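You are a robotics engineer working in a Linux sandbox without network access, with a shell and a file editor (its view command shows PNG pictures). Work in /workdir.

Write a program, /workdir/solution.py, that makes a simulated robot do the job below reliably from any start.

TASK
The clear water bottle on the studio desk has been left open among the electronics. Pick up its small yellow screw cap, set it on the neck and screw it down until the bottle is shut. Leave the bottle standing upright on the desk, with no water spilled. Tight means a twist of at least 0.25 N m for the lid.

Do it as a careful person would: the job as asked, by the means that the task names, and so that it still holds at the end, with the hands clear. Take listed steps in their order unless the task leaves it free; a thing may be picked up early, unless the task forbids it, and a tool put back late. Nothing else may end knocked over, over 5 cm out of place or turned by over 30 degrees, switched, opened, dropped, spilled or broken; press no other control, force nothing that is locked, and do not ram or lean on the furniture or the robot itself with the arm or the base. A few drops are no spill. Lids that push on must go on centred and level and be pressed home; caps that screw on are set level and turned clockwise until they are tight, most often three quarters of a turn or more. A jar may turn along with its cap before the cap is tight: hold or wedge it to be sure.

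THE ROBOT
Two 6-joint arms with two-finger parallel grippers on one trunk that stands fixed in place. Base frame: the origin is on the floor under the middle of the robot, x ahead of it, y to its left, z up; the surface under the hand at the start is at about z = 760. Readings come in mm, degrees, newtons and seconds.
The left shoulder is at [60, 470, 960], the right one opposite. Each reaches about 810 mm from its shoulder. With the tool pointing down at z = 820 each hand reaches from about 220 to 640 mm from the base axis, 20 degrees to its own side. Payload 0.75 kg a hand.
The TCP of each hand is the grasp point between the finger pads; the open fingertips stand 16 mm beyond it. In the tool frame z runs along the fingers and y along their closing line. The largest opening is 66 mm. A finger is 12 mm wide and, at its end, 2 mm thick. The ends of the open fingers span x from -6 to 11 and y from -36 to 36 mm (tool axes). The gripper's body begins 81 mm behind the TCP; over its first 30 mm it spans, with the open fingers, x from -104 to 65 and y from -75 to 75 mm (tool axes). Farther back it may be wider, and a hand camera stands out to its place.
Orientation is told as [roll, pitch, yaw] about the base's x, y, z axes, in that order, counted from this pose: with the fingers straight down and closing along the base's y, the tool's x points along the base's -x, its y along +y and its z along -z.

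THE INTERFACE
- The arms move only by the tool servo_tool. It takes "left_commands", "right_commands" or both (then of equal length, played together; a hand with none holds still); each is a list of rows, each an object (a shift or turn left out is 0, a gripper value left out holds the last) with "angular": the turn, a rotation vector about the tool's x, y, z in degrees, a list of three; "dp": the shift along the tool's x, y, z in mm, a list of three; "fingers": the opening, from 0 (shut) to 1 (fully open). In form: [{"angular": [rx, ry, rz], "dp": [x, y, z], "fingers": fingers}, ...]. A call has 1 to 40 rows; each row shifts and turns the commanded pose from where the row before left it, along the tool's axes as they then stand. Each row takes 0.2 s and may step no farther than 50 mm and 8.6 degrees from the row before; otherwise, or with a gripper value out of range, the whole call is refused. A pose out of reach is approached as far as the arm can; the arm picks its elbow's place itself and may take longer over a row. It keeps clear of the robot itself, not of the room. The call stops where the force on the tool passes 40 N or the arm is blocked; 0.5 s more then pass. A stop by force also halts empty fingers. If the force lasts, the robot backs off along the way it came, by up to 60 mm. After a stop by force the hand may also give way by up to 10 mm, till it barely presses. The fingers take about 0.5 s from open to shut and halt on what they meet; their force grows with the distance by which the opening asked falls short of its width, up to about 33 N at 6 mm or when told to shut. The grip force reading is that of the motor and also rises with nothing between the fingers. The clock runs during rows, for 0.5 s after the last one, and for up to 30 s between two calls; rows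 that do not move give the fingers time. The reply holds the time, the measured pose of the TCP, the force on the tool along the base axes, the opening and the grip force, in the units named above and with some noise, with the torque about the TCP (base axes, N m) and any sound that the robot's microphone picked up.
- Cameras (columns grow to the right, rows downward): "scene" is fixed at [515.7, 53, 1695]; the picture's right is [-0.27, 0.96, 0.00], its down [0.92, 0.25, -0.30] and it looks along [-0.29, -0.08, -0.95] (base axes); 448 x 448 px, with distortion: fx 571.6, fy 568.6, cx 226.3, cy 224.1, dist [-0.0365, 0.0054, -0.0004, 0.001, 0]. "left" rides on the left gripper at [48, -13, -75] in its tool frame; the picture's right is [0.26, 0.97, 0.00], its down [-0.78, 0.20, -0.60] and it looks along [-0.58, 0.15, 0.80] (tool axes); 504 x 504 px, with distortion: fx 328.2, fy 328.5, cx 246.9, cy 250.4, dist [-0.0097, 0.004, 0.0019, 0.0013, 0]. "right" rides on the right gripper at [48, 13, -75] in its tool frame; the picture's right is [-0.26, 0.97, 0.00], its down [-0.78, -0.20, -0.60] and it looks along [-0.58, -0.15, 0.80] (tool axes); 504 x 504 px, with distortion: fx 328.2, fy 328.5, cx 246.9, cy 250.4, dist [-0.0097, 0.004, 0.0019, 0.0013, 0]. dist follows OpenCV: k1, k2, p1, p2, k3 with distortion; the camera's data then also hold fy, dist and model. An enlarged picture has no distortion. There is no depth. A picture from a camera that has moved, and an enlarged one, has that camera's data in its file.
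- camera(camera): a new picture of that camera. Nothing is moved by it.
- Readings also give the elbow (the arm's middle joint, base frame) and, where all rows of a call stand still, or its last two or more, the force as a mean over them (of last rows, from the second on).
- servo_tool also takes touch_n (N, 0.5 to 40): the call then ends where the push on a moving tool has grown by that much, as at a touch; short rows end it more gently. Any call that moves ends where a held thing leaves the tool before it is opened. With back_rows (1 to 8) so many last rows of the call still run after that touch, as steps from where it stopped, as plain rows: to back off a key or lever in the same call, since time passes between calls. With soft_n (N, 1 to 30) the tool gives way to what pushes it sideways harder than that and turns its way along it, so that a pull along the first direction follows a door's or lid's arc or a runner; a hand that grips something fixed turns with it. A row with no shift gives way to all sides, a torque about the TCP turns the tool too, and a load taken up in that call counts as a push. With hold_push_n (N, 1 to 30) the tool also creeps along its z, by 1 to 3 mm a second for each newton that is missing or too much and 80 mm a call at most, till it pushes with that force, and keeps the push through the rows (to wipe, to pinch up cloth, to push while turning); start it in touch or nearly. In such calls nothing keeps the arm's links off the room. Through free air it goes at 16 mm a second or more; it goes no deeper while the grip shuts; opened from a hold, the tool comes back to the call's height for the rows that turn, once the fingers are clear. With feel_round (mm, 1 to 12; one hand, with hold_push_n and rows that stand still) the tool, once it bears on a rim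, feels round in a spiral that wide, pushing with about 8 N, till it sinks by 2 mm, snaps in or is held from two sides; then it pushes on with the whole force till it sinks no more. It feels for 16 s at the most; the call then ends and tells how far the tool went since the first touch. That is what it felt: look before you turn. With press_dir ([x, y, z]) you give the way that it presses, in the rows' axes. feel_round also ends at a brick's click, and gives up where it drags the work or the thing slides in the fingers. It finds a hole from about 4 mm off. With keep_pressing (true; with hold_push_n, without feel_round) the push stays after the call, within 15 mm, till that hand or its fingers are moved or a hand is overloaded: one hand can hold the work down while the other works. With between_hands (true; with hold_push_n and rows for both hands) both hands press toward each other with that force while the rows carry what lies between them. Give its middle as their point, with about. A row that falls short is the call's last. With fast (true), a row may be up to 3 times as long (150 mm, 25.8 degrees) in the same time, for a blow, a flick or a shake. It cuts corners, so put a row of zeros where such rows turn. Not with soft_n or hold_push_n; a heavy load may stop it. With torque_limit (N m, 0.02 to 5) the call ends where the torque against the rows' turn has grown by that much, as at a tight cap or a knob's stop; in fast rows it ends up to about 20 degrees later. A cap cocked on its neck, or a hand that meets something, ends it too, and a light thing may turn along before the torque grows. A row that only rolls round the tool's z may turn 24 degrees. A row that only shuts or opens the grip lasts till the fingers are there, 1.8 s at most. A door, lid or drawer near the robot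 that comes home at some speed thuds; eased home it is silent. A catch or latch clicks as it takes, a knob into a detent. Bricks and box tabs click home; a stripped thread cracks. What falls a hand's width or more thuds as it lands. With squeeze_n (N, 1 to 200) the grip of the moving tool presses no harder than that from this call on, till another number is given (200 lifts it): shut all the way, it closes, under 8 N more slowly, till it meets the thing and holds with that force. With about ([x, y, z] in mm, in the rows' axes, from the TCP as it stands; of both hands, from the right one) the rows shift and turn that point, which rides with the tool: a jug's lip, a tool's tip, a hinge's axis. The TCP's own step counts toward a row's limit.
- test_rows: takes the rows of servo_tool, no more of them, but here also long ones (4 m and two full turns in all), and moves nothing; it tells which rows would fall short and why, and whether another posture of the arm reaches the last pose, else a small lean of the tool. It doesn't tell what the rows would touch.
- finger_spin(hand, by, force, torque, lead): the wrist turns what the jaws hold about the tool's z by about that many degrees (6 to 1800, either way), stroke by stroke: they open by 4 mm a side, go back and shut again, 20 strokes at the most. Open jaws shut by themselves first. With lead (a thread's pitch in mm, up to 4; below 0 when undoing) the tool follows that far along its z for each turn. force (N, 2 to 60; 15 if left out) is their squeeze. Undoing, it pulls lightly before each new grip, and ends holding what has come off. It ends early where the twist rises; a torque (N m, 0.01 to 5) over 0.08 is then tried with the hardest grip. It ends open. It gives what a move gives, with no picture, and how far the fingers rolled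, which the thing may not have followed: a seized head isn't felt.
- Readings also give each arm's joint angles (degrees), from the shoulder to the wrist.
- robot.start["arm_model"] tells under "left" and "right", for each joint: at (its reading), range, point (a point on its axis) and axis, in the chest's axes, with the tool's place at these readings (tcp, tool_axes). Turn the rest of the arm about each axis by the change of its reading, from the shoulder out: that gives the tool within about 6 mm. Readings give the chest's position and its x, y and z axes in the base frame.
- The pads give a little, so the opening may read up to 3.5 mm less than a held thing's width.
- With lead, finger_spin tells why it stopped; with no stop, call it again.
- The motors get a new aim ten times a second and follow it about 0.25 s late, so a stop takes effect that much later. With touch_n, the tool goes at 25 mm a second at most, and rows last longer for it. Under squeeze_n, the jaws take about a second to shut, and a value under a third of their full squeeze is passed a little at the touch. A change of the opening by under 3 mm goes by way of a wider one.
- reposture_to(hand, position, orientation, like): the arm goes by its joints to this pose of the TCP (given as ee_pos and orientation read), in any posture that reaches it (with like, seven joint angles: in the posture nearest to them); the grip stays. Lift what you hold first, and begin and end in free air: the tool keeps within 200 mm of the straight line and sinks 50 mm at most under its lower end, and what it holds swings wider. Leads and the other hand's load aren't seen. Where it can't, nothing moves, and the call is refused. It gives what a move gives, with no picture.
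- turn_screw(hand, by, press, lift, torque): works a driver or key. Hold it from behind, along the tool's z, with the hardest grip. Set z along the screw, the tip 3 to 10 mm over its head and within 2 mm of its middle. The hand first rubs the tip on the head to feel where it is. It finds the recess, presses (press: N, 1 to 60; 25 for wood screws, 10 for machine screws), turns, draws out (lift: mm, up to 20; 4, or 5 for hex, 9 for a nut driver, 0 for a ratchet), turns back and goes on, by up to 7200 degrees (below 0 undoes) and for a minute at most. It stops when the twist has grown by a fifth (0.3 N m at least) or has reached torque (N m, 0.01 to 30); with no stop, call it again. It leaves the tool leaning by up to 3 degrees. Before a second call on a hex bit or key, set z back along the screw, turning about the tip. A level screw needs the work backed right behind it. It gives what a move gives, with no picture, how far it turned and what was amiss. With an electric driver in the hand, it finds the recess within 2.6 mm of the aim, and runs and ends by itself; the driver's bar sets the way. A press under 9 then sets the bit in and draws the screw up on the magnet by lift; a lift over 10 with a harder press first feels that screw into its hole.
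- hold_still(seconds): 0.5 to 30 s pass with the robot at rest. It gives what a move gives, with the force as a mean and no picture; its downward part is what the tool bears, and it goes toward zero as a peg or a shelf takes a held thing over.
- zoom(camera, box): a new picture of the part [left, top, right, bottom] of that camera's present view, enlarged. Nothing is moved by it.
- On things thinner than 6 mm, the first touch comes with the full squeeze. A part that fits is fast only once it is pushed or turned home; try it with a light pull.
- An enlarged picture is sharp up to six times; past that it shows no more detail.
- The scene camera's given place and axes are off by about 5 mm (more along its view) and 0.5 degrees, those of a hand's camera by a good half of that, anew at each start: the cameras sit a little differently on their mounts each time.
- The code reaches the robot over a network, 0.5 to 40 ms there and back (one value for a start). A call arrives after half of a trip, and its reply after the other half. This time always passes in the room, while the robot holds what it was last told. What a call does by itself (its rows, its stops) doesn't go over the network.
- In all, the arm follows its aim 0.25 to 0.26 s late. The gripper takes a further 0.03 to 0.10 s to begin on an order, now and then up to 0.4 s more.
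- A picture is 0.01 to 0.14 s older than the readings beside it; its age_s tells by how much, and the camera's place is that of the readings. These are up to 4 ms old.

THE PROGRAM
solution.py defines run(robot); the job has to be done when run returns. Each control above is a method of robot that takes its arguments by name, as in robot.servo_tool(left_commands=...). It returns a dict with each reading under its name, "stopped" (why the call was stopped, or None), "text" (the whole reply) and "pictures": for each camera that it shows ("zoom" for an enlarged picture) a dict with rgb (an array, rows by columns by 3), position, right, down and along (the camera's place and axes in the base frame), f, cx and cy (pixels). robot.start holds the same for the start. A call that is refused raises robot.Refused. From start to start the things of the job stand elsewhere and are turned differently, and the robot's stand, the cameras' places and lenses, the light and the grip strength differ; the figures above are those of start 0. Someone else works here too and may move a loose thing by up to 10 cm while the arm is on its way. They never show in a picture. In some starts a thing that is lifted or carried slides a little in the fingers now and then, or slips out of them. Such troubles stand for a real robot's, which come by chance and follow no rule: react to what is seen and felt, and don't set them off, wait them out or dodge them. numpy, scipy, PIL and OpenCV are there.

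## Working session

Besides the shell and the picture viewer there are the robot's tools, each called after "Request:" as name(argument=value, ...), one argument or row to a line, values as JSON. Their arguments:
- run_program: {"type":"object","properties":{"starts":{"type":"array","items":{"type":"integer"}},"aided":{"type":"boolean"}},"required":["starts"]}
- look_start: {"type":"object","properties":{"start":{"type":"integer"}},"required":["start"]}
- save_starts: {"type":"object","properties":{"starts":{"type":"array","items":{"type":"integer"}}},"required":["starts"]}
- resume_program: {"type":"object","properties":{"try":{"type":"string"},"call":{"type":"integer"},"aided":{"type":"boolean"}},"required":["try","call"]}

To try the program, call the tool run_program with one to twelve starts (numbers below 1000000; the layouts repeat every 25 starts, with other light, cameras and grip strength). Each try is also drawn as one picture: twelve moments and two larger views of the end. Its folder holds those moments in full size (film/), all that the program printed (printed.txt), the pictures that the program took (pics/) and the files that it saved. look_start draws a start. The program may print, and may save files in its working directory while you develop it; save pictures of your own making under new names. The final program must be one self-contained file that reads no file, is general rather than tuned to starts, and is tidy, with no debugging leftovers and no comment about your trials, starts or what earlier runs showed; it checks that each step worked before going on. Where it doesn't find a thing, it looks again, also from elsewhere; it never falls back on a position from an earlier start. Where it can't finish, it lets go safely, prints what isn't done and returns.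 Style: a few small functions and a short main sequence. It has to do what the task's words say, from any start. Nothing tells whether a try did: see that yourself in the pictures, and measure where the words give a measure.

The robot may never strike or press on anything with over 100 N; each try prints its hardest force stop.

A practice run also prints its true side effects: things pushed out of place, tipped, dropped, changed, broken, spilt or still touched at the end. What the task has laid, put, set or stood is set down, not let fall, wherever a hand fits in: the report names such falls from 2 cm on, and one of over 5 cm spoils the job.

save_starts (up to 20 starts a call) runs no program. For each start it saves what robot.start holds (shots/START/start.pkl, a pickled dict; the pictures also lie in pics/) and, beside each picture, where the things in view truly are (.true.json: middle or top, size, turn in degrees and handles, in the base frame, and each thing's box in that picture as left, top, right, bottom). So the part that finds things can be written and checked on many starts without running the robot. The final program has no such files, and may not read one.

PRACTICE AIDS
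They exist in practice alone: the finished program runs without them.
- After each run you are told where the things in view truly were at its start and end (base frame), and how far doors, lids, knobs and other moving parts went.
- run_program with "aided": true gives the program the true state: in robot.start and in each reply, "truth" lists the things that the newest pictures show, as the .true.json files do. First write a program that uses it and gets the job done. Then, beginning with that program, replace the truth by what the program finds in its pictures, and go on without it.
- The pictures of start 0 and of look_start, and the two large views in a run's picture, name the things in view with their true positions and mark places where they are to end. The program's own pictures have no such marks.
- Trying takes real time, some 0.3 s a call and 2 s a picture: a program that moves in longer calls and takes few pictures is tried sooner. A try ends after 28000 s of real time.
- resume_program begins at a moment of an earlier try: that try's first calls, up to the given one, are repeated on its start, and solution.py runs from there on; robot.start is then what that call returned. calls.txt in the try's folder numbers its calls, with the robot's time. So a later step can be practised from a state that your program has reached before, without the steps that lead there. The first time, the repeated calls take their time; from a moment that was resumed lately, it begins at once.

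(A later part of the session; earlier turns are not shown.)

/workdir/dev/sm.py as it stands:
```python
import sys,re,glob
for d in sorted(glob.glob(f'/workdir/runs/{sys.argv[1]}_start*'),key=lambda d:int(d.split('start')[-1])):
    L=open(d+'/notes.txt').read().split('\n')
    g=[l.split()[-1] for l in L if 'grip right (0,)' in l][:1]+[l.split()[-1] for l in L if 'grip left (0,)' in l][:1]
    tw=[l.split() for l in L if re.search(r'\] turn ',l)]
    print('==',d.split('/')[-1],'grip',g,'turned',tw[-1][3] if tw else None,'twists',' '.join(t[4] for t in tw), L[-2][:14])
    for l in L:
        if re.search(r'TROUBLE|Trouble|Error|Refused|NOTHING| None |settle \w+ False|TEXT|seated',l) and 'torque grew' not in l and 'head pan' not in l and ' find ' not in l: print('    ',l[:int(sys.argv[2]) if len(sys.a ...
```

Request:
run_program(
  starts=[36,47,27,25,26,28,29,30,31,33,35,37],
  aided=true,
)

```text
start 36: the program ran to its end; ended at 183 s after 177 calls; force stops 0; side effects: none; picture: runs/018_start36/film.png
truly, at the start (base frame, mm): water bottle middle [415.0, 24.0, 866.0], turned -18.0 degrees; lid middle [340.0, -20.0, 766.0], turned -90.0 degrees; space bar middle [585.0, 126.0, 767.0], slid to -0.0 (shut 0.0, open 1.0); second alt key middle [586.0, 51.0, 767.0], slid to -0.0 (shut 0.0, open 1.0)
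truly, at the end (base frame, mm): water bottle middle [407.0, -111.0, 866.0], turned -18.0 degrees; lid middle [407.0, -111.0, 970.0], turned 2.0 degrees; keypad enter key middle [588.0, -138.0, 767.0], slid to -0.0 (shut 0.0, open 1.0); keypad full-stop key middle [588.0, -119.0, 767.0], slid to -0.0 (shut 0.0, open 1.0); second control key middle [586.0, 3.0, 767.0], slid to -0.0 (shut 0.0, open 1.0); menu key middle [586.0, 28.0, 767.0], slid to -0.0 (shut 0.0, open 1.0); main click button middle [556.0, -367.0, 776.0], slid to -0.0 (shut 0.0, open 1.0); second alt key middle [586.0, 51.0, 767.0], slid to -0.0 (shut 0.0, open 1.0); left arrow key middle [587.0, -24.0, 767.0], slid to -0.0 (shut 0.0, open 1.0); keypad tab key middle [606.0, -137.0, 767.0], slid to -0.0 (shut 0.0, open 1.0); down arrow key middle [587.0, -42.0, 767.0], slid to -0.0 (shut 0.0, open 1.0); keypad zero key middle [588.0, -92.0, 767.0], slid to -0.0 (shut 0.0, open 1.0); keypad three key middle [606.0, -119.0, 767.0], slid to -0.0 (shut 0.0, open 1.0); right arrow key middle [587.0, -60.0, 767.0], slid to -0.0 (shut 0.0, open 1.0); second shift key middle [604.0, 15.0, 767.0], slid to -0.0 (shut 0.0, open 1.0); slash key middle [604.0, 49.0, 767.0], slid to -0.0 (shut 0.0, open 1.0)
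truly, parts that move: space bar slides from 0 (shut) to 1 (open) mm: -0 at the start, -0 to -0 on the way, -0 at the end; second alt key slides from 0 (shut) to 1 (open) mm: -0 at the start, -0 to -0 on the way, -0 at the end; control key slides from 0 (shut) to 1 (open) mm: -0 at the start, -0 to -0 on the way, -0 at the end; fn key slides from 0 (shut) to 1 (open) mm: -0 at the start, -0 to -0 on the way, -0 at the end; alt key slides from 0 (shut) to 1 (open) mm: -0 at the start, -0 to -0 on the way, -0 at the end; shift key slides from 0 (shut) to 1 (open) mm: -0 at the start, -0 to -0 on the way, -0 at the end; letter z key slides from 0 (shut) to 1 (open) mm: -0 at the start, -0 to -0 on the way, -0 at the end; letter x key slides from 0 (shut) to 1 (open) mm: -0 at the start, -0 to -0 on the way, -0 at the end
The bottle is shut and stands upright; the last twist read 0.47 N m.

start 47: the program ran to its end; ended at 201 s after 197 calls; force stops 0; side effects: none; picture: runs/018_start47/film.png
truly, at the start (base frame, mm): water bottle middle [488.0, 26.0, 866.0], turned -126.0 degrees; lid middle [340.0, -20.0, 766.0], turned -90.0 degrees; space bar middle [585.0, 126.0, 767.0], slid to -0.0 (shut 0.0, open 1.0); second alt key middle [586.0, 51.0, 767.0], slid to -0.0 (shut 0.0, open 1.0); menu key middle [586.0, 28.0, 767.0], slid to -0.0 (shut 0.0, open 1.0); alt key middle [584.0, 201.0, 767.0], slid to -0.0 (shut 0.0, open 1.0)
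truly, at the end (base frame, mm): water bottle middle [414.0, -116.0, 866.0], turned -150.0 degrees; lid middle [414.0, -116.0, 970.0], turned -23.0 degrees; second control key middle [586.0, 3.0, 767.0], slid to -0.0 (shut 0.0, open 1.0); menu key middle [586.0, 28.0, 767.0], slid to -0.0 (shut 0.0, open 1.0); left arrow key middle [587.0, -24.0, 767.0], slid to -0.0 (shut 0.0, open 1.0); second alt key middle [586.0, 51.0, 767.0], slid to -0.0 (shut 0.0, open 1.0); down arrow key middle [587.0, -42.0, 767.0], slid to -0.0 (shut 0.0, open 1.0); keypad enter key middle [588.0, -138.0, 767.0], slid to -0.0 (shut 0.0, open 1.0); right arrow key middle [587.0, -60.0, 767.0], slid to -0.0 (shut 0.0, open 1.0); second shift key middle [604.0, 15.0, 767.0], slid to -0.0 (shut 0.0, open 1.0); keypad full-stop key middle [588.0, -119.0, 767.0], slid to -0.0 (shut 0.0, open 1.0); slash key middle [604.0, 49.0, 767.0], slid to -0.0 (shut 0.0, open 1.0); up arrow key middle [605.0, -42.0, 767.0], slid to -0.0 (shut 0.0, open 1.0); main click button middle [556.0, -367.0, 776.0], slid to -0.0 (shut 0.0, open 1.0); full-stop key middle [604.0, 67.0, 767.0], slid to -0.0 (shut 0.0, open 1.0); keypad zero key middle [588.0, -92.0, 767.0], slid to -0.0 (shut 0.0, open 1.0)
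truly, parts that move: space bar slides from 0 (shut) to 1 (open) mm: -0 at the start, -0 to -0 on the way, -0 at the end; second alt key slides from 0 (shut) to 1 (open) mm: -0 at the start, -0 to -0 on the way, -0 at the end; menu key slides from 0 (shut) to 1 (open) mm: -0 at the start, -0 to -0 on the way, -0 at the end; alt key slides from 0 (shut) to 1 (open) mm: -0 at the start, -0 to -0 on the way, -0 at the end; control key slides from 0 (shut) to 1 (open) mm: -0 at the start, -0 to -0 on the way, -0 at the end; fn key slides from 0 (shut) to 1 (open) mm: -0 at the start, -0 to -0 on the way, -0 at the end; shift key slides from 0 (shut) to 1 (open) mm: -0 at the start, -0 to -0 on the way, -0 at the end; letter z key slides from 0 (shut) to 1 (open) mm: -0 at the start, -0 to -0 on the way, -0 at the end
The bottle is shut and stands upright; the last twist read 0.47 N m.

start 27: the program ran to its end; ended at 224 s after 153 calls; force stops 0; side effects: none; picture: runs/018_start27/film.png
truly, at the start (base frame, mm): water bottle middle [365.0, 62.0, 866.0], turned 1.0 degrees; lid middle [440.0, -120.0, 766.0], turned -90.0 degrees
truly, at the end (base frame, mm): water bottle middle [412.0, -114.0, 866.0], turned 0.0 degrees; lid middle [412.0, -114.0, 970.0], turned -4.0 degrees; keypad zero key middle [688.0, -192.0, 767.0], slid to -0.0 (shut 0.0, open 1.0); keypad full-stop key middle [688.0, -219.0, 767.0], slid to -0.0 (shut 0.0, open 1.0); keypad enter key middle [688.0, -238.0, 767.0], slid to -0.0 (shut 0.0, open 1.0); right arrow key middle [687.0, -160.0, 767.0], slid to -0.0 (shut 0.0, open 1.0); down arrow key middle [687.0, -142.0, 767.0], slid to -0.0 (shut 0.0, open 1.0); left arrow key middle [687.0, -124.0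, 767.0], slid to -0.0 (shut 0.0, open 1.0); keypad two key middle [706.0, -201.0, 767.0], slid to -0.0 (shut 0.0, open 1.0); keypad three key middle [706.0, -219.0, 767.0], slid to -0.0 (shut 0.0, open 1.0); keypad one key middle [706.0, -183.0, 767.0], slid to -0.0 (shut 0.0, open 1.0); second control key middle [686.0, -97.0, 767.0], slid to -0.0 (shut 0.0, open 1.0); up arrow key middle [705.0, -142.0, 767.0], slid to -0.0 (shut 0.0, open 1.0); menu key middle [686.0, -72.0, 767.0], slid to -0.0 (shut 0.0, open 1.0); space bar middle [685.0, 26.0, 767.0], slid to -0.0 (shut 0.0, open 1.0); keypad five key middle [724.0, -201.0, 768.0], slid to -0.0 (shut 0.0, open 1.0)
truly, parts that move: keypad zero key slides from 0 (shut) to 1 (open) mm: -0 at the start, -0 to -0 on the way, -0 at the end; right arrow key slides from 0 (shut) to 1 (open) mm: -0 at the start, -0 to -0 on the way, -0 at the end; keypad full-stop key slides from 0 (shut) to 1 (open) mm: -0 at the start, -0 to -0 on the way, -0 at the end; down arrow key slides from 0 (shut) to 1 (open) mm: -0 at the start, -0 to -0 on the way, -0 at the end; keypad enter key slides from 0 (shut) to 1 (open) mm: -0 at the start, -0 to -0 on the way, -0 at the end; left arrow key slides from 0 (shut) to 1 (open) mm: -0 at the start, -0 to -0 on the way, -0 at the end; second control key slides from 0 (shut) to 1 (open) mm: -0 at the start, -0 to -0 on the way, -0 at the end; keypad one key slides from 0 (shut) to 1 (open) mm: -0 at the start, -0 to -0 on the way, -0 at the end
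The bottle is shut and stands upright; the last twist read 0.50 N m.

start 25: the program ran to its end; ended at 198 s after 186 calls; force stops 0; side effects: none; picture: runs/018_start25/film.png
truly, at the start (base frame, mm): water bottle middle [461.0, 39.0, 866.0], turned 109.0 degrees; lid middle [340.0, -20.0, 766.0], turned -90.0 degrees; space bar middle [585.0, 126.0, 767.0], slid to -0.0 (shut 0.0, open 1.0); alt key middle [584.0, 201.0, 767.0], slid to -0.0 (shut 0.0, open 1.0); fn key middle [583.0, 224.0, 767.0], slid to -0.0 (shut 0.0, open 1.0); control key middle [583.0, 249.0, 767.0], slid to -0.0 (shut 0.0, open 1.0); letter v key middle [602.0, 158.0, 767.0], slid to -0.0 (shut 0.0, open 1.0); letter c key middle [602.0, 177.0, 767.0], slid to -0.0 (shut 0.0, open 1.0); letter b key middle [603.0, 140.0, 767.0], slid to -0.0 (shut 0.0, open 1.0); letter x key middle [602.0, 195.0, 767.0], slid to -0.0 (shut 0.0, open 1.0); letter n key middle [603.0, 122.0, 767.0], slid to -0.0 (shut 0.0, open 1.0); letter z key middle [602.0, 213.0, 767.0], slid to -0.0 (shut 0.0, open 1.0); second alt key middle [586.0, 51.0, 767.0], slid to -0.0 (shut 0.0, open 1.0); letter m key middle [603.0, 104.0, 767.0], slid to -0.0 (shut 0.0, open 1.0); comma key middle [603.0, 86.0, 767.0], slid to -0.0 (shut 0.0, open 1.0); shift key middle [601.0, 243.0, 767.0], slid to -0.0 (shut 0.0, open 1.0)
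truly, at the end (base frame, mm): water bottle middle [412.0, -116.0, 866.0], turned 101.0 degrees; lid middle [412.0, -116.0, 970.0], turned -6.0 degrees; keypad enter key middle [588.0, -138.0, 767.0], slid to -0.0 (shut 0.0, open 1.0); keypad full-stop key middle [588.0, -119.0, 767.0], slid to -0.0 (shut 0.0, open 1.0); second control key middle [586.0, 3.0, 767.0], slid to -0.0 (shut 0.0, open 1.0); menu key middle [586.0, 28.0, 767.0], slid to -0.0 (shut 0.0, open 1.0); left arrow key middle [587.0, -24.0, 767.0], slid to -0.0 (shut 0.0, open 1.0); second alt key middle [586.0, 51.0, 767.0], slid to -0.0 (shut 0.0, open 1.0); keypad tab key middle [606.0, -137.0, 767.0], slid to -0.0 (shut 0.0, open 1.0); down arrow key middle [587.0, -42.0, 767.0], slid to -0.0 (shut 0.0, open 1.0); right arrow key middle [587.0, -60.0, 767.0], slid to -0.0 (shut 0.0, open 1.0); keypad zero key middle [588.0, -92.0, 767.0], slid to -0.0 (shut 0.0, open 1.0); keypad three key middle [606.0, -119.0, 767.0], slid to -0.0 (shut 0.0, open 1.0); second shift key middle [604.0, 15.0, 767.0], slid to -0.0 (shut 0.0, open 1.0); slash key middle [604.0, 49.0, 767.0], slid to -0.0 (shut 0.0, open 1.0); trackpad click plate middle [636.0, -235.0, 768.0], slid to -0.0 (shut 0.0, open 1.0)
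truly, parts that move: space bar slides from 0 (shut) to 1 (open) mm: -0 at the start, -0 to -0 on the way, -0 at the end; alt key slides from 0 (shut) to 1 (open) mm: -0 at the start, -0 to -0 on the way, -0 at the end; fn key slides from 0 (shut) to 1 (open) mm: -0 at the start, -0 to -0 on the way, -0 at the end; control key slides from 0 (shut) to 1 (open) mm: -0 at the start, -0 to -0 on the way, -0 at the end; letter v key slides from 0 (shut) to 1 (open) mm: -0 at the start, -0 to -0 on the way, -0 at the end; letter c key slides from 0 (shut) to 1 (open) mm: -0 at the start, -0 to -0 on the way, -0 at the end; letter b key slides from 0 (shut) to 1 (open) mm: -0 at the start, -0 to -0 on the way, -0 at the end; letter x key slides from 0 (shut) to 1 (open) mm: -0 at the start, -0 to -0 on the way, -0 at the end
The bottle is shut and stands upright; the last twist read 0.49 N m.

start 26: the program ran to its end; ended at 161 s after 152 calls; force stops 0; side effects: none; picture: runs/018_start26/film.png
truly, at the start (base frame, mm): water bottle middle [354.0, 50.0, 866.0], turned 18.0 degrees; lid middle [340.0, -20.0, 766.0], turned -90.0 degrees; space bar middle [585.0, 126.0, 767.0], slid to -0.0 (shut 0.0, open 1.0); alt key middle [583.0, 201.0, 767.0], slid to -0.0 (shut 0.0, open 1.0); fn key middle [583.0, 224.0, 767.0], slid to -0.0 (shut 0.0, open 1.0); control key middle [583.0, 249.0, 767.0], slid to -0.0 (shut 0.0, open 1.0); letter v key middle [602.0, 159.0, 767.0], slid to -0.0 (shut 0.0, open 1.0); letter c key middle [602.0, 177.0, 767.0], slid to -0.0 (shut 0.0, open 1.0); letter b key middle [603.0, 140.0, 767.0], slid to -0.0 (shut 0.0, open 1.0); letter x key middle [602.0, 195.0, 767.0], slid to -0.0 (shut 0.0, open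 1.0); letter n key middle [603.0, 122.0, 767.0], slid to -0.0 (shut 0.0, open 1.0); second alt key middle [586.0, 51.0, 767.0], slid to -0.0 (shut 0.0, open 1.0); letter z key middle [601.0, 213.0, 767.0], slid to -0.0 (shut 0.0, open 1.0); letter m key middle [603.0, 104.0, 767.0], slid to -0.0 (shut 0.0, open 1.0); comma key middle [603.0, 86.0, 767.0], slid to -0.0 (shut 0.0, open 1.0); shift key middle [601.0, 243.0, 767.0], slid to -0.0 (shut 0.0, open 1.0)
truly, at the end (base frame, mm): water bottle middle [350.0, -80.0, 866.0], turned 18.0 degrees; lid middle [350.0, -80.0, 970.0], turned -31.0 degrees; keypad enter key middle [588.0, -137.0, 767.0], slid to -0.0 (shut 0.0, open 1.0); keypad full-stop key middle [588.0, -119.0, 767.0], slid to -0.0 (shut 0.0, open 1.0); keypad zero key middle [588.0, -92.0, 767.0], slid to -0.0 (shut 0.0, open 1.0); keypad tab key middle [606.0, -137.0, 767.0], slid to -0.0 (shut 0.0, open 1.0); keypad three key middle [606.0, -119.0, 767.0], slid to -0.0 (shut 0.0, open 1.0); right arrow key middle [587.0, -60.0, 767.0], slid to -0.0 (shut 0.0, open 1.0); keypad two key middle [606.0, -101.0, 767.0], slid to -0.0 (shut 0.0, open 1.0); keypad one key middle [606.0, -83.0, 767.0], slid to -0.0 (shut 0.0, open 1.0); down arrow key middle [587.0, -42.0, 767.0], slid to -0.0 (shut 0.0, open 1.0); keypad equals key middle [625.0, -137.0, 768.0], slid to -0.0 (shut 0.0, open 1.0); keypad six key middle [624.0, -119.0, 768.0], slid to -0.0 (shut 0.0, open 1.0); second alt key middle [586.0, 51.0, 767.0], slid to -0.0 (shut 0.0, open 1.0); menu key middle [586.0, 29.0, 767.0], slid to -0.0 (shut 0.0, open 1.0); second control key middle [586.0, 4.0, 767.0], slid to -0.0 (shut 0.0, open 1.0)
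truly, parts that move: space bar slides from 0 (shut) to 1 (open) mm: -0 at the start, -0 to -0 on the way, -0 at the end; alt key slides from 0 (shut) to 1 (open) mm: -0 at the start, -0 to -0 on the way, -0 at the end; fn key slides from 0 (shut) to 1 (open) mm: -0 at the start, -0 to -0 on the way, -0 at the end; control key slides from 0 (shut) to 1 (open) mm: -0 at the start, -0 to -0 on the way, -0 at the end; letter v key slides from 0 (shut) to 1 (open) mm: -0 at the start, -0 to -0 on the way, -0 at the end; letter c key slides from 0 (shut) to 1 (open) mm: -0 at the start, -0 to -0 on the way, -0 at the end; letter b key slides from 0 (shut) to 1 (open) mm: -0 at the start, -0 to -0 on the way, -0 at the end; letter x key slides from 0 (shut) to 1 (open) mm: -0 at the start, -0 to -0 on the way, -0 at the end
The bottle is shut and stands upright; the last twist read 0.49 N m.

start 28: the program ran to its end; ended at 143 s after 132 calls; force stops 0; side effects: none; picture: runs/018_start28/film.png
truly, at the start (base frame, mm): water bottle middle [438.0, 72.0, 866.0], turned -157.0 degrees; lid middle [490.0, -170.0, 766.0], turned -90.0 degrees
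truly, at the end (base frame, mm): water bottle middle [427.0, -138.0, 866.0], turned -161.0 degrees; lid middle [427.0, -138.0, 970.0], turned -34.0 degrees; right arrow key middle [737.0, -210.0, 767.0], slid to -0.0 (shut 0.0, open 1.0); down arrow key middle [737.0, -192.0, 767.0], slid to -0.0 (shut 0.0, open 1.0); left arrow key middle [737.0, -174.0, 767.0], slid to -0.0 (shut 0.0, open 1.0); second control key middle [736.0, -147.0, 767.0], slid to -0.0 (shut 0.0, open 1.0); menu key middle [736.0, -122.0, 767.0], slid to -0.0 (shut 0.0, open 1.0); up arrow key middle [755.0, -192.0, 767.0], slid to -0.0 (shut 0.0, open 1.0); second alt key middle [736.0, -99.0, 767.0], slid to -0.0 (shut 0.0, open 1.0); second shift key middle [754.0, -135.0, 767.0], slid to -0.0 (shut 0.0, open 1.0); space bar middle [735.0, -24.0, 767.0], slid to -0.0 (shut 0.0, open 1.0); slash key middle [754.0, -101.0, 767.0], slid to -0.0 (shut 0.0, open 1.0); enter key middle [772.0, -139.0, 768.0], slid to -0.0 (shut 0.0, open 1.0); alt key middle [733.0, 51.0, 767.0], slid to -0.0 (shut 0.0, open 1.0)
truly, parts that move: down arrow key slides from 0 (shut) to 1 (open) mm: -0 at the start, -0 to -0 on the way, -0 at the end; left arrow key slides from 0 (shut) to 1 (open) mm: -0 at the start, -0 to -0 on the way, -0 at the end; right arrow key slides from 0 (shut) to 1 (open) mm: -0 at the start, -0 to -0 on the way, -0 at the end; second control key slides from 0 (shut) to 1 (open) mm: -0 at the start, -0 to -0 on the way, -0 at the end; keypad zero key slides from 0 (shut) to 1 (open) mm: -0 at the start, -0 to -0 on the way, -0 at the end; menu key slides from 0 (shut) to 1 (open) mm: -0 at the start, -0 to -0 on the way, -0 at the end; second alt key slides from 0 (shut) to 1 (open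) mm: -0 at the start, -0 to -0 on the way, -0 at the end; keypad full-stop key slides from 0 (shut) to 1 (open) mm: -0 at the start, -0 to -0 on the way, -0 at the end
The bottle is shut and stands upright; the last twist read 0.48 N m.

start 29: the program ran to its end; ended at 156 s after 144 calls; force stops 0; side effects: none; picture: runs/018_start29/film.png
truly, at the start (base frame, mm): water bottle middle [440.0, 47.0, 866.0], turned -19.0 degrees; lid middle [390.0, -70.0, 766.0], turned -90.0 degrees; keypad zero key middle [638.0, -142.0, 767.0], slid to -0.0 (shut 0.0, open 1.0); keypad full-stop key middle [638.0, -169.0, 767.0], slid to -0.0 (shut 0.0, open 1.0); keypad enter key middle [638.0, -187.0, 767.0], slid to -0.0 (shut 0.0, open 1.0); right arrow key middle [637.0, -110.0, 767.0], slid to -0.0 (shut 0.0, open 1.0); down arrow key middle [637.0, -92.0, 767.0], slid to -0.0 (shut 0.0, open 1.0)
truly, at the end (base frame, mm): water bottle middle [415.0, -117.0, 866.0], turned -24.0 degrees; lid middle [415.0, -117.0, 970.0], turned -14.0 degrees; keypad enter key middle [638.0, -187.0, 767.0], slid to -0.0 (shut 0.0, open 1.0); keypad full-stop key middle [638.0, -169.0, 767.0], slid to -0.0 (shut 0.0, open 1.0); keypad zero key middle [638.0, -142.0, 767.0], slid to -0.0 (shut 0.0, open 1.0); keypad tab key middle [656.0, -187.0, 767.0], slid to -0.0 (shut 0.0, open 1.0); keypad three key middle [656.0, -169.0, 767.0], slid to -0.0 (shut 0.0, open 1.0); right arrow key middle [637.0, -110.0, 767.0], slid to -0.0 (shut 0.0, open 1.0); second alt key middle [636.0, 1.0, 767.0], slid to -0.0 (shut 0.0, open 1.0); keypad two key middle [656.0, -151.0, 767.0], slid to -0.0 (shut 0.0, open 1.0); keypad one key middle [656.0, -133.0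, 767.0], slid to -0.0 (shut 0.0, open 1.0); second control key middle [636.0, -46.0, 767.0], slid to -0.0 (shut 0.0, open 1.0); space bar middle [635.0, 76.0, 767.0], slid to -0.0 (shut 0.0, open 1.0); keypad equals key middle [675.0, -187.0, 768.0], slid to -0.0 (shut 0.0, open 1.0); keypad six key middle [674.0, -169.0, 768.0], slid to -0.0 (shut 0.0, open 1.0); full-stop key middle [654.0, 18.0, 767.0], slid to -0.0 (shut 0.0, open 1.0)
truly, parts that move: keypad zero key slides from 0 (shut) to 1 (open) mm: -0 at the start, -0 to -0 on the way, -0 at the end; keypad full-stop key slides from 0 (shut) to 1 (open) mm: -0 at the start, -0 to -0 on the way, -0 at the end; keypad enter key slides from 0 (shut) to 1 (open) mm: -0 at the start, -0 to -0 on the way, -0 at the end; right arrow key slides from 0 (shut) to 1 (open) mm: -0 at the start, -0 to -0 on the way, -0 at the end; down arrow key slides from 0 (shut) to 1 (open) mm: -0 at the start, -0 to -0 on the way, -0 at the end; control key slides from 0 (shut) to 1 (open) mm: -0 at the start, -0 to -0 on the way, -0 at the end; left arrow key slides from 0 (shut) to 1 (open) mm: -0 at the start, -0 to -0 on the way, -0 at the end; second control key slides from 0 (shut) to 1 (open) mm: -0 at the start, -0 to -0 on the way, -0 at the end
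The bottle is shut and stands upright; the last twist read 0.47 N m.

start 30: the program ran to its end; ended at 164 s after 156 calls; force stops 0; side effects: none; picture: runs/018_start30/film.png
truly, at the start (base frame, mm): water bottle middle [415.0, -27.0, 866.0], turned 80.0 degrees; lid middle [340.0, -70.0, 766.0], turned -90.0 degrees; keypad full-stop key middle [588.0, -169.0, 767.0], slid to -0.0 (shut 0.0, open 1.0); keypad zero key middle [588.0, -142.0, 767.0], slid to -0.0 (shut 0.0, open 1.0); keypad enter key middle [588.0, -187.0, 767.0], slid to -0.0 (shut 0.0, open 1.0); right arrow key middle [587.0, -110.0, 767.0], slid to -0.0 (shut 0.0, open 1.0); down arrow key middle [587.0, -92.0, 767.0], slid to -0.0 (shut 0.0, open 1.0); left arrow key middle [587.0, -74.0, 767.0], slid to -0.0 (shut 0.0, open 1.0); keypad two key middle [606.0, -151.0, 767.0], slid to -0.0 (shut 0.0, open 1.0); keypad three key middle [606.0, -169.0, 767.0], slid to -0.0 (shut 0.0, open 1.0); keypad one key middle [606.0, -133.0, 767.0], slid to -0.0 (shut 0.0, open 1.0); keypad tab key middle [606.0, -187.0, 767.0], slid to -0.0 (shut 0.0, open 1.0); second control key middle [586.0, -46.0, 767.0], slid to -0.0 (shut 0.0, open 1.0); up arrow key middle [605.0, -92.0, 767.0], slid to -0.0 (shut 0.0, open 1.0); menu key middle [586.0, -21.0, 767.0], slid to -0.0 (shut 0.0, open 1.0); keypad five key middle [624.0, -151.0, 768.0], slid to -0.0 (shut 0.0, open 1.0)
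truly, at the end (base frame, mm): water bottle middle [411.0, -119.0, 866.0], turned 78.0 degrees; lid middle [411.0, -119.0, 970.0], turned -15.0 degrees; keypad enter key middle [588.0, -187.0, 767.0], slid to -0.0 (shut 0.0, open 1.0); keypad full-stop key middle [588.0, -169.0, 767.0], slid to -0.0 (shut 0.0, open 1.0); keypad zero key middle [588.0, -142.0, 767.0], slid to -0.0 (shut 0.0, open 1.0); keypad tab key middle [606.0, -187.0, 767.0], slid to -0.0 (shut 0.0, open 1.0); keypad three key middle [606.0, -169.0, 767.0], slid to -0.0 (shut 0.0, open 1.0); second alt key middle [586.0, 1.0, 767.0], slid to -0.0 (shut 0.0, open 1.0); keypad two key middle [606.0, -151.0, 767.0], slid to -0.0 (shut 0.0, open 1.0); right arrow key middle [587.0, -110.0, 767.0], slid to -0.0 (shut 0.0, open 1.0); menu key middle [586.0, -21.0, 767.0], slid to -0.0 (shut 0.0, open 1.0); keypad one key middle [606.0, -133.0, 767.0], slid to -0.0 (shut 0.0, open 1.0); second control key middle [586.0, -46.0, 767.0], slid to -0.0 (shut 0.0, open 1.0); keypad equals key middle [625.0, -187.0, 768.0], slid to -0.0 (shut 0.0, open 1.0); space bar middle [585.0, 76.0, 767.0], slid to -0.0 (shut 0.0, open 1.0); keypad six key middle [624.0, -169.0, 768.0], slid to -0.0 (shut 0.0, open 1.0)
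truly, parts that move: keypad full-stop key slides from 0 (shut) to 1 (open) mm: -0 at the start, -0 to -0 on the way, -0 at the end; keypad zero key slides from 0 (shut) to 1 (open) mm: -0 at the start, -0 to -0 on the way, -0 at the end; keypad enter key slides from 0 (shut) to 1 (open) mm: -0 at the start, -0 to -0 on the way, -0 at the end; right arrow key slides from 0 (shut) to 1 (open) mm: -0 at the start, -0 to -0 on the way, -0 at the end; down arrow key slides from 0 (shut) to 1 (open) mm: -0 at the start, -0 to -0 on the way, -0 at the end; left arrow key slides from 0 (shut) to 1 (open) mm: -0 at the start, -0 to -0 on the way, -0 at the end; keypad two key slides from 0 (shut) to 1 (open) mm: -0 at the start, -0 to -0 on the way, -0 at the end; keypad three key slides from 0 (shut) to 1 (open) mm: -0 at the start, -0 to -0 on the way, -0 at the end
The bottle is shut and stands upright; the last twist read 0.46 N m.

start 31: the program ran to its end; ended at 138 s after 121 calls; force stops 0; side effects: none; picture: runs/018_start31/film.png
truly, at the start (base frame, mm): water bottle middle [427.0, 29.0, 866.0], turned -151.0 degrees; lid middle [340.0, -120.0, 766.0], turned -90.0 degrees; right arrow key middle [587.0, -160.0, 767.0], slid to -0.0 (shut 0.0, open 1.0); keypad zero key middle [588.0, -192.0, 767.0], slid to -0.0 (shut 0.0, open 1.0); down arrow key middle [587.0, -142.0, 767.0], slid to -0.0 (shut 0.0, open 1.0); keypad full-stop key middle [588.0, -219.0, 767.0], slid to -0.0 (shut 0.0, open 1.0); left arrow key middle [587.0, -124.0, 767.0], slid to -0.0 (shut 0.0, open 1.0); keypad enter key middle [588.0, -237.0, 767.0], slid to -0.0 (shut 0.0, open 1.0); second control key middle [586.0, -96.0, 767.0], slid to -0.0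 (shut 0.0, open 1.0); keypad one key middle [606.0, -183.0, 767.0], slid to -0.0 (shut 0.0, open 1.0); menu key middle [586.0, -71.0, 767.0], slid to -0.0 (shut 0.0, open 1.0); keypad two key middle [606.0, -201.0, 767.0], slid to -0.0 (shut 0.0, open 1.0); up arrow key middle [605.0, -142.0, 767.0], slid to -0.0 (shut 0.0, open 1.0); keypad three key middle [606.0, -219.0, 767.0], slid to -0.0 (shut 0.0, open 1.0); keypad tab key middle [606.0, -237.0, 767.0], slid to -0.0 (shut 0.0, open 1.0); second alt key middle [586.0, -49.0, 767.0], slid to -0.0 (shut 0.0, open 1.0)
truly, at the end (base frame, mm): water bottle middle [411.0, -112.0, 866.0], turned -155.0 degrees; lid middle [411.0, -112.0, 970.0], turned -12.0 degrees; keypad full-stop key middle [588.0, -219.0, 767.0], slid to -0.0 (shut 0.0, open 1.0); keypad zero key middle [588.0, -192.0, 767.0], slid to -0.0 (shut 0.0, open 1.0); keypad enter key middle [588.0, -237.0, 767.0], slid to -0.0 (shut 0.0, open 1.0); right arrow key middle [587.0, -160.0, 767.0], slid to -0.0 (shut 0.0, open 1.0); down arrow key middle [587.0, -142.0, 767.0], slid to -0.0 (shut 0.0, open 1.0); keypad two key middle [606.0, -201.0, 767.0], slid to -0.0 (shut 0.0, open 1.0); keypad three key middle [606.0, -219.0, 767.0], slid to -0.0 (shut 0.0, open 1.0); keypad one key middle [606.0, -183.0, 767.0], slid to -0.0 (shut 0.0, open 1.0); keypad tab key middle [606.0, -237.0, 767.0], slid to -0.0 (shut 0.0, open 1.0); left arrow key middle [587.0, -124.0, 767.0], slid to -0.0 (shut 0.0, open 1.0); up arrow key middle [605.0, -142.0, 767.0], slid to -0.0 (shut 0.0, open 1.0); second control key middle [586.0, -96.0, 767.0], slid to -0.0 (shut 0.0, open 1.0); keypad five key middle [624.0, -201.0, 768.0], slid to -0.0 (shut 0.0, open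 1.0); keypad six key middle [624.0, -219.0, 768.0], slid to -0.0 (shut 0.0, open 1.0)
truly, parts that move: right arrow key slides from 0 (shut) to 1 (open) mm: -0 at the start, -0 to -0 on the way, -0 at the end; keypad zero key slides from 0 (shut) to 1 (open) mm: -0 at the start, -0 to -0 on the way, -0 at the end; down arrow key slides from 0 (shut) to 1 (open) mm: -0 at the start, -0 to -0 on the way, -0 at the end; keypad full-stop key slides from 0 (shut) to 1 (open) mm: -0 at the start, -0 to -0 on the way, -0 at the end; left arrow key slides from 0 (shut) to 1 (open) mm: -0 at the start, -0 to -0 on the way, -0 at the end; keypad enter key slides from 0 (shut) to 1 (open) mm: -0 at the start, -0 to -0 on the way, -0 at the end; second control key slides from 0 (shut) to 1 (open) mm: -0 at the start, -0 to -0 on the way, -0 at the end; keypad one key slides from 0 (shut) to 1 (open) mm: -0 at the start, -0 to -0 on the way, -0 at the end
The bottle is shut and stands upright; the last twist read 0.52 N m.

start 33: the program ran to its end; ended at 144 s after 134 calls; force stops 0; side effects: none; picture: runs/018_start33/film.png
truly, at the start (base frame, mm): water bottle middle [367.0, 44.0, 866.0], turned -7.0 degrees; lid middle [440.0, -120.0, 766.0], turned -90.0 degrees
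truly, at the end (base frame, mm): water bottle middle [408.0, -120.0, 866.0], turned -9.0 degrees; lid middle [408.0, -120.0, 970.0], turned 5.0 degrees; keypad full-stop key middle [688.0, -219.0, 767.0], slid to -0.0 (shut 0.0, open 1.0); keypad zero key middle [688.0, -192.0, 767.0], slid to -0.0 (shut 0.0, open 1.0); keypad enter key middle [688.0, -237.0, 767.0], slid to -0.0 (shut 0.0, open 1.0); right arrow key middle [687.0, -160.0, 767.0], slid to -0.0 (shut 0.0, open 1.0); down arrow key middle [687.0, -142.0, 767.0], slid to -0.0 (shut 0.0, open 1.0); left arrow key middle [687.0, -124.0, 767.0], slid to -0.0 (shut 0.0, open 1.0); space bar middle [685.0, 26.0, 767.0], slid to -0.0 (shut 0.0, open 1.0); keypad two key middle [706.0, -201.0, 767.0], slid to -0.0 (shut 0.0, open 1.0); keypad three key middle [706.0, -219.0, 767.0], slid to -0.0 (shut 0.0, open 1.0); keypad one key middle [706.0, -183.0, 767.0], slid to -0.0 (shut 0.0, open 1.0); keypad tab key middle [706.0, -237.0, 767.0], slid to -0.0 (shut 0.0, open 1.0); second control key middle [686.0, -96.0, 767.0], slid to -0.0 (shut 0.0, open 1.0); second alt key middle [686.0, -49.0, 767.0], slid to -0.0 (shut 0.0, open 1.0); up arrow key middle [705.0, -142.0, 767.0], slid to -0.0 (shut 0.0, open 1.0)
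truly, parts that move: keypad zero key slides from 0 (shut) to 1 (open) mm: -0 at the start, -0 to -0 on the way, -0 at the end; right arrow key slides from 0 (shut) to 1 (open) mm: -0 at the start, -0 to -0 on the way, -0 at the end; keypad full-stop key slides from 0 (shut) to 1 (open) mm: -0 at the start, -0 to -0 on the way, -0 at the end; down arrow key slides from 0 (shut) to 1 (open) mm: -0 at the start, -0 to -0 on the way, -0 at the end; keypad enter key slides from 0 (shut) to 1 (open) mm: -0 at the start, -0 to -0 on the way, -0 at the end; left arrow key slides from 0 (shut) to 1 (open) mm: -0 at the start, -0 to -0 on the way, -0 at the end; second control key slides from 0 (shut) to 1 (open) mm: -0 at the start, -0 to -0 on the way, -0 at the end; keypad one key slides from 0 (shut) to 1 (open) mm: -0 at the start, -0 to -0 on the way, -0 at the end
The bottle is shut and stands upright; the last twist read 0.49 N m.

start 35: the program ran to its end; ended at 164 s after 151 calls; force stops 0; side effects: none; picture: runs/018_start35/film.png
truly, at the start (base frame, mm): water bottle middle [402.0, 42.0, 866.0], turned 163.0 degrees; lid middle [490.0, -70.0, 766.0], turned -90.0 degrees
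truly, at the end (base frame, mm): water bottle middle [422.0, -117.0, 866.0], turned 161.0 degrees; lid middle [422.0, -117.0, 970.0], turned -13.0 degrees; keypad enter key middle [738.0, -188.0, 767.0], slid to -0.0 (shut 0.0, open 1.0); keypad full-stop key middle [738.0, -169.0, 767.0], slid to -0.0 (shut 0.0, open 1.0); keypad zero key middle [738.0, -142.0, 767.0], slid to -0.0 (shut 0.0, open 1.0); second alt key middle [736.0, 1.0, 767.0], slid to -0.0 (shut 0.0, open 1.0); menu key middle [736.0, -22.0, 767.0], slid to -0.0 (shut 0.0, open 1.0); right arrow key middle [737.0, -110.0, 767.0], slid to -0.0 (shut 0.0, open 1.0); second control key middle [736.0, -47.0, 767.0], slid to -0.0 (shut 0.0, open 1.0); keypad tab key middle [756.0, -187.0, 767.0], slid to -0.0 (shut 0.0, open 1.0); space bar middle [735.0, 76.0, 767.0], slid to -0.0 (shut 0.0, open 1.0); keypad three key middle [756.0, -169.0, 767.0], slid to -0.0 (shut 0.0, open 1.0); down arrow key middle [737.0, -92.0, 767.0], slid to -0.0 (shut 0.0, open 1.0); keypad two key middle [756.0, -151.0, 767.0], slid to -0.0 (shut 0.0, open 1.0); keypad one key middle [756.0, -133.0, 767.0], slid to -0.0 (shut 0.0, open 1.0); full-stop key middle [754.0, 17.0, 767.0], slid to -0.0 (shut 0.0, open 1.0)
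truly, parts that move: keypad enter key slides from 0 (shut) to 1 (open) mm: -0 at the start, -0 to -0 on the way, -0 at the end; keypad full-stop key slides from 0 (shut) to 1 (open) mm: -0 at the start, -0 to -0 on the way, -0 at the end; keypad zero key slides from 0 (shut) to 1 (open) mm: -0 at the start, -0 to -0 on the way, -0 at the end; right arrow key slides from 0 (shut) to 1 (open) mm: -0 at the start, -0 to -0 on the way, -0 at the end; main click button slides from 0 (shut) to 1 (open) mm: -0 at the start, -0 to -0 on the way, -0 at the end; menu click button slides from 0 (shut) to 1 (open) mm: -0 at the start, -0 to -0 on the way, -0 at the end; alt key slides from 0 (shut) to 1 (open) mm: -0 at the start, -0 to -0 on the way, -0 at the end; fn key slides from 0 (shut) to 1 (open) mm: -0 at the start, -0 to -0 on the way, -0 at the end
The bottle is shut and stands upright; the last twist read 0.47 N m.

start 37: the program ran to its end; ended at 160 s after 152 calls; force stops 0; side effects: none; picture: runs/018_start37/film.png
truly, at the start (base frame, mm): water bottle middle [399.0, 15.0, 866.0], turned -159.0 degrees; lid middle [340.0, -120.0, 766.0], turned -90.0 degrees; keypad full-stop key middle [588.0, -219.0, 767.0], slid to -0.0 (shut 0.0, open 1.0); keypad enter key middle [588.0, -237.0, 767.0], slid to -0.0 (shut 0.0, open 1.0); keypad zero key middle [588.0, -192.0, 767.0], slid to -0.0 (shut 0.0, open 1.0); right arrow key middle [587.0, -160.0, 767.0], slid to -0.0 (shut 0.0, open 1.0); down arrow key middle [587.0, -142.0, 767.0], slid to -0.0 (shut 0.0, open 1.0); keypad three key middle [606.0, -219.0, 767.0], slid to -0.0 (shut 0.0, open 1.0); keypad tab key middle [606.0, -237.0, 767.0], slid to -0.0 (shut 0.0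, open 1.0); keypad two key middle [606.0, -201.0, 767.0], slid to -0.0 (shut 0.0, open 1.0); left arrow key middle [587.0, -124.0, 767.0], slid to -0.0 (shut 0.0, open 1.0); keypad one key middle [606.0, -183.0, 767.0], slid to -0.0 (shut 0.0, open 1.0); up arrow key middle [605.0, -142.0, 767.0], slid to -0.0 (shut 0.0, open 1.0); second control key middle [586.0, -96.0, 767.0], slid to -0.0 (shut 0.0, open 1.0); keypad six key middle [624.0, -219.0, 768.0], slid to -0.0 (shut 0.0, open 1.0); keypad equals key middle [625.0, -237.0, 768.0], slid to -0.0 (shut 0.0, open 1.0)
truly, at the end (base frame, mm): water bottle middle [397.0, -110.0, 866.0], turned -160.0 degrees; lid middle [397.0, -110.0, 970.0], turned 8.0 degrees; keypad zero key middle [588.0, -192.0, 767.0], slid to -0.0 (shut 0.0, open 1.0); keypad full-stop key middle [588.0, -219.0, 767.0], slid to -0.0 (shut 0.0, open 1.0); keypad enter key middle [588.0, -237.0, 767.0], slid to -0.0 (shut 0.0, open 1.0); right arrow key middle [587.0, -160.0, 767.0], slid to -0.0 (shut 0.0, open 1.0); down arrow key middle [587.0, -142.0, 767.0], slid to -0.0 (shut 0.0, open 1.0); space bar middle [585.0, 26.0, 767.0], slid to -0.0 (shut 0.0, open 1.0); left arrow key middle [587.0, -124.0, 767.0], slid to -0.0 (shut 0.0, open 1.0); keypad two key middle [606.0, -201.0, 767.0], slid to -0.0 (shut 0.0, open 1.0); keypad three key middle [606.0, -219.0, 767.0], slid to -0.0 (shut 0.0, open 1.0); keypad one key middle [606.0, -183.0, 767.0], slid to -0.0 (shut 0.0, open 1.0); keypad tab key middle [606.0, -237.0, 767.0], slid to -0.0 (shut 0.0, open 1.0); second alt key middle [586.0, -49.0, 767.0], slid to -0.0 (shut 0.0, open 1.0); up arrow key middle [605.0, -142.0, 767.0], slid to -0.0 (shut 0.0, open 1.0); alt key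 middle [583.0, 101.0, 767.0], slid to -0.0 (shut 0.0, open 1.0)
truly, parts that move: keypad full-stop key slides from 0 (shut) to 1 (open) mm: -0 at the start, -0 to -0 on the way, -0 at the end; keypad enter key slides from 0 (shut) to 1 (open) mm: -0 at the start, -0 to -0 on the way, -0 at the end; keypad zero key slides from 0 (shut) to 1 (open) mm: -0 at the start, -0 to -0 on the way, -0 at the end; right arrow key slides from 0 (shut) to 1 (open) mm: -0 at the start, -0 to -0 on the way, -0 at the end; down arrow key slides from 0 (shut) to 1 (open) mm: -0 at the start, -0 to -0 on the way, -0 at the end; keypad three key slides from 0 (shut) to 1 (open) mm: -0 at the start, -0 to -0 on the way, -0 at the end; keypad tab key slides from 0 (shut) to 1 (open) mm: -0 at the start, -0 to -0 on the way, -0 at the end; keypad two key slides from 0 (shut) to 1 (open) mm: -0 at the start, -0 to -0 on the way, -0 at the end
The bottle is shut and stands upright; the last twist read 0.47 N m.
```

```bash
cd /workdir; python3 dev/sm.py 018 150; python3 dev/scan.py 018 | grep MOVED; for d in runs/018_start*; do echo -n "${d#runs/} "; grep -E "held_cap" $d/notes.txt | sed -E 's/.*tool \[([^]]*)\].* l\(.* (t[0-9]+) y.*/[\1] \2/' | tr -s ' ' | tr '\n' ' '; echo; done
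```

```text
== 018_start25 grip ['25.70', '26.80'] turned 156.10 twists 0.10 0.12 0.04 -0.23 0.37 0.31 0.26 0.44 0.49 [186 t198]   r
     [157 t155] seated [ 4.5 -2.7 15.1] pulled [-0.7 -0.4  0.4] 30.20
== 018_start26 grip ['33.20', '32.90'] turned 180.60 twists 0.10 0.09 0.14 0.13 -0.20 0.49 [152 t160]   r
     [125 t120] seated [-9.7 -7.4 16. ] pulled [-1.6 -0.8  0.4] 30.40
== 018_start27 grip ['33.30', '33.20'] turned 155.50 twists 0.14 0.14 0.12 -0.30 0.50 [153 t224]   r
     [99 t102] seated [10.3 -0.9 18.3] pulled [-1.1  0.4 34.1] 30.60
     [108 t129]    TEXT servo_tool ['the right tool went since the first touch: [-0.1, 5.9, -0.8]']
     [110 t140] seated [16.3  2.4 18.4] pulled [ 2.6 -3.  38.4] 30.60
     [127 t176]    TEXT servo_tool ['the right tool went since the first touch: [-0.2, 0.4, -0.6]']
     [129 t186] seated [12.9  0.7 16.1] pulled [-0.4  0.2  0.3] 30.60
== 018_start28 grip ['26.40', '27.40'] turned 184.90 twists 0.06 0.11 0.04 0.07 -0.26 0.48 [132 t143]   r
     [95 t94] seated [ 1.8 -3.2 15.4] pulled [-1.4 -1.   0.5] 30.40
== 018_start29 grip ['32.70', '33.20'] turned 161.20 twists 0.06 0.07 0.05 0.37 0.47 [144 t156]   r
     [119 t117] seated [ 6.7 -7.7 16.3] pulled [-0.5 -1.   0.8] 30.50
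== 018_start30 grip ['32.90', '33.20'] turned 164.40 twists 0.06 0.05 0.04 0.04 0.39 0.46 [156 t164]   r
     [127 t123] seated [ 1.8 -6.1 16. ] pulled [-1.9 -1.2  0.5] 30.60
== 018_start31 grip ['24.90', '25.00'] turned 162.60 twists 0.05 0.06 0.05 -0.11 0.45 0.45 0.52 [121 t138]   r
     [89 t92] seated [ 3.6 -3.2 14.6] pulled [-0.4 -0.1  0.3] 30.20
== 018_start33 grip ['27.40', '26.90'] turned 144.20 twists 0.09 0.06 0.05 -0.20 0.49 [134 t144]   r
     [102 t102] seated [-2.3 -5.3 15.9] pulled [-1.4  0.2  0.5] 30.30
== 018_start35 grip ['27.00', '26.20'] turned 165.10 twists 0.07 0.02 0.06 0.28 0.39 0.47 [151 t164]   r
     [127 t126] seated [ 3.4 -3.9 15.4] pulled [-0.5  0.   0.2] 30.40
== 018_start36 grip ['33.00', '32.80'] turned 148.60 twists 0.08 0.09 0.08 -0.35 0.47 [177 t183]   r
     [88 t82]    TEXT servo_tool ['stopped in row 1 (left hand): the held thing left the tool; the commanded pose is now the measured one']
     [88 t82]   settle left False 3 err [-5.1  1.7 -0.7] [ 0.1  0.5 -0.4] at [432.  162.2 987.2] q [  17.8   23.6  118.   -67.2  -76.8 -143. ]
     [88 t82]    hangs None 0.69 [432.  162.2 987.2] 0.00 w(415 156 866 t0 y-18 f760) l(402 -318 792 t2 y-90 f785)
     [88 t82]    hangs None 0.69 [432.  162.2 987.2] 0.00 w(415 156 866 t0 y-18 f760) l(402 -318 792 t2 y-90 f785)
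     [155 t146] seated [ 4.5 -4.9 15.6] pulled [-0.2 -0.2  0.5] 30.40
== 018_start37 grip ['31.50', '31.40'] turned 143.40 twists 0.11 0.09 0.11 -0.20 0.47 [152 t160]   r
     [118 t116] seated [-0.3 -2.1 16.9] pulled [-1.5 -0.5  0.9] 30.00
== 018_start47 grip ['26.10', '26.40'] turned 170.90 twists 0.03 0.05 0.08 -0.20 0.31 0.30 0.34 0.23 0.40 0.41 0.47 [197 t201]   r
     [156 t148] seated [-0.6 -3.8 13.6] pulled [-1.5 -0.9  0.2] 30.30
     [174 t164]   settle right False 16 err [ 0.3 -0.2 -1.3] [ 1.1 -1.1 -0.2] at [ 422.5 -114.   985. ] q [  43.1   32.8   56.4    3.5   92.1 -165.8]
018_start25 [ 0.3 0. 11.6] t3 [-0.6 -0. 10.8] t0 [-0.6 0. 10.8] t0 
018_start26 [-0.3 0.2 12.9] t2 [-0.3 0.2 12.7] t1 [-0.3 0.2 12.8] t0 
018_start27 [ 1.2 0.2 15.1] t2 [ 1.4 0.1 15.4] t1 [ 1.4 0.1 15.3] t2 [ 1.7 0.2 15.3] t5 [ 1.9 0.2 15.3] t5 
018_start28 [-0.9 0.1 12.1] t3 [-0.9 -0. 12.2] t1 [-0.8 0. 11.9] t1 
018_start29 [-0.3 -0.1 13.6] t3 [-0.2 -0.1 13.4] t1 [-0.2 -0.1 13.4] t1 
018_start30 [ 0.5 0.2 12.5] t3 [ 0.5 0.2 12.5] t1 [ 0.4 0.2 12.6] t1 
018_start31 [-0.8 0.2 12.5] t3 [-0.9 0.1 12.5] t1 [-0.9 0.2 12.4] t1 
018_start33 [ 0.2 0.2 14.4] t2 [ 0.1 0.1 14.4] t0 [ 0.2 0.2 14.4] t1 
018_start35 [ 0. 0.2 15.2] t2 [-0.1 0.1 15.3] t1 [ 0. 0.1 15.2] t1 
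018_start36 [-0.7 0.2 12.8] t2 [-0.7 0.2 12.8] t1 [-1.4 0.2 16.1] t2 
018_start37 [-0.8 0.2 11.8] t3 [-0.8 0.1 11.7] t1 [-0.8 0.1 11.6] t1 
018_start47 [-0.6 0. 13.5] t2 [-1.4 -0.1 20.1] t1 [-1.4 -0.1 20. ] t1 
```

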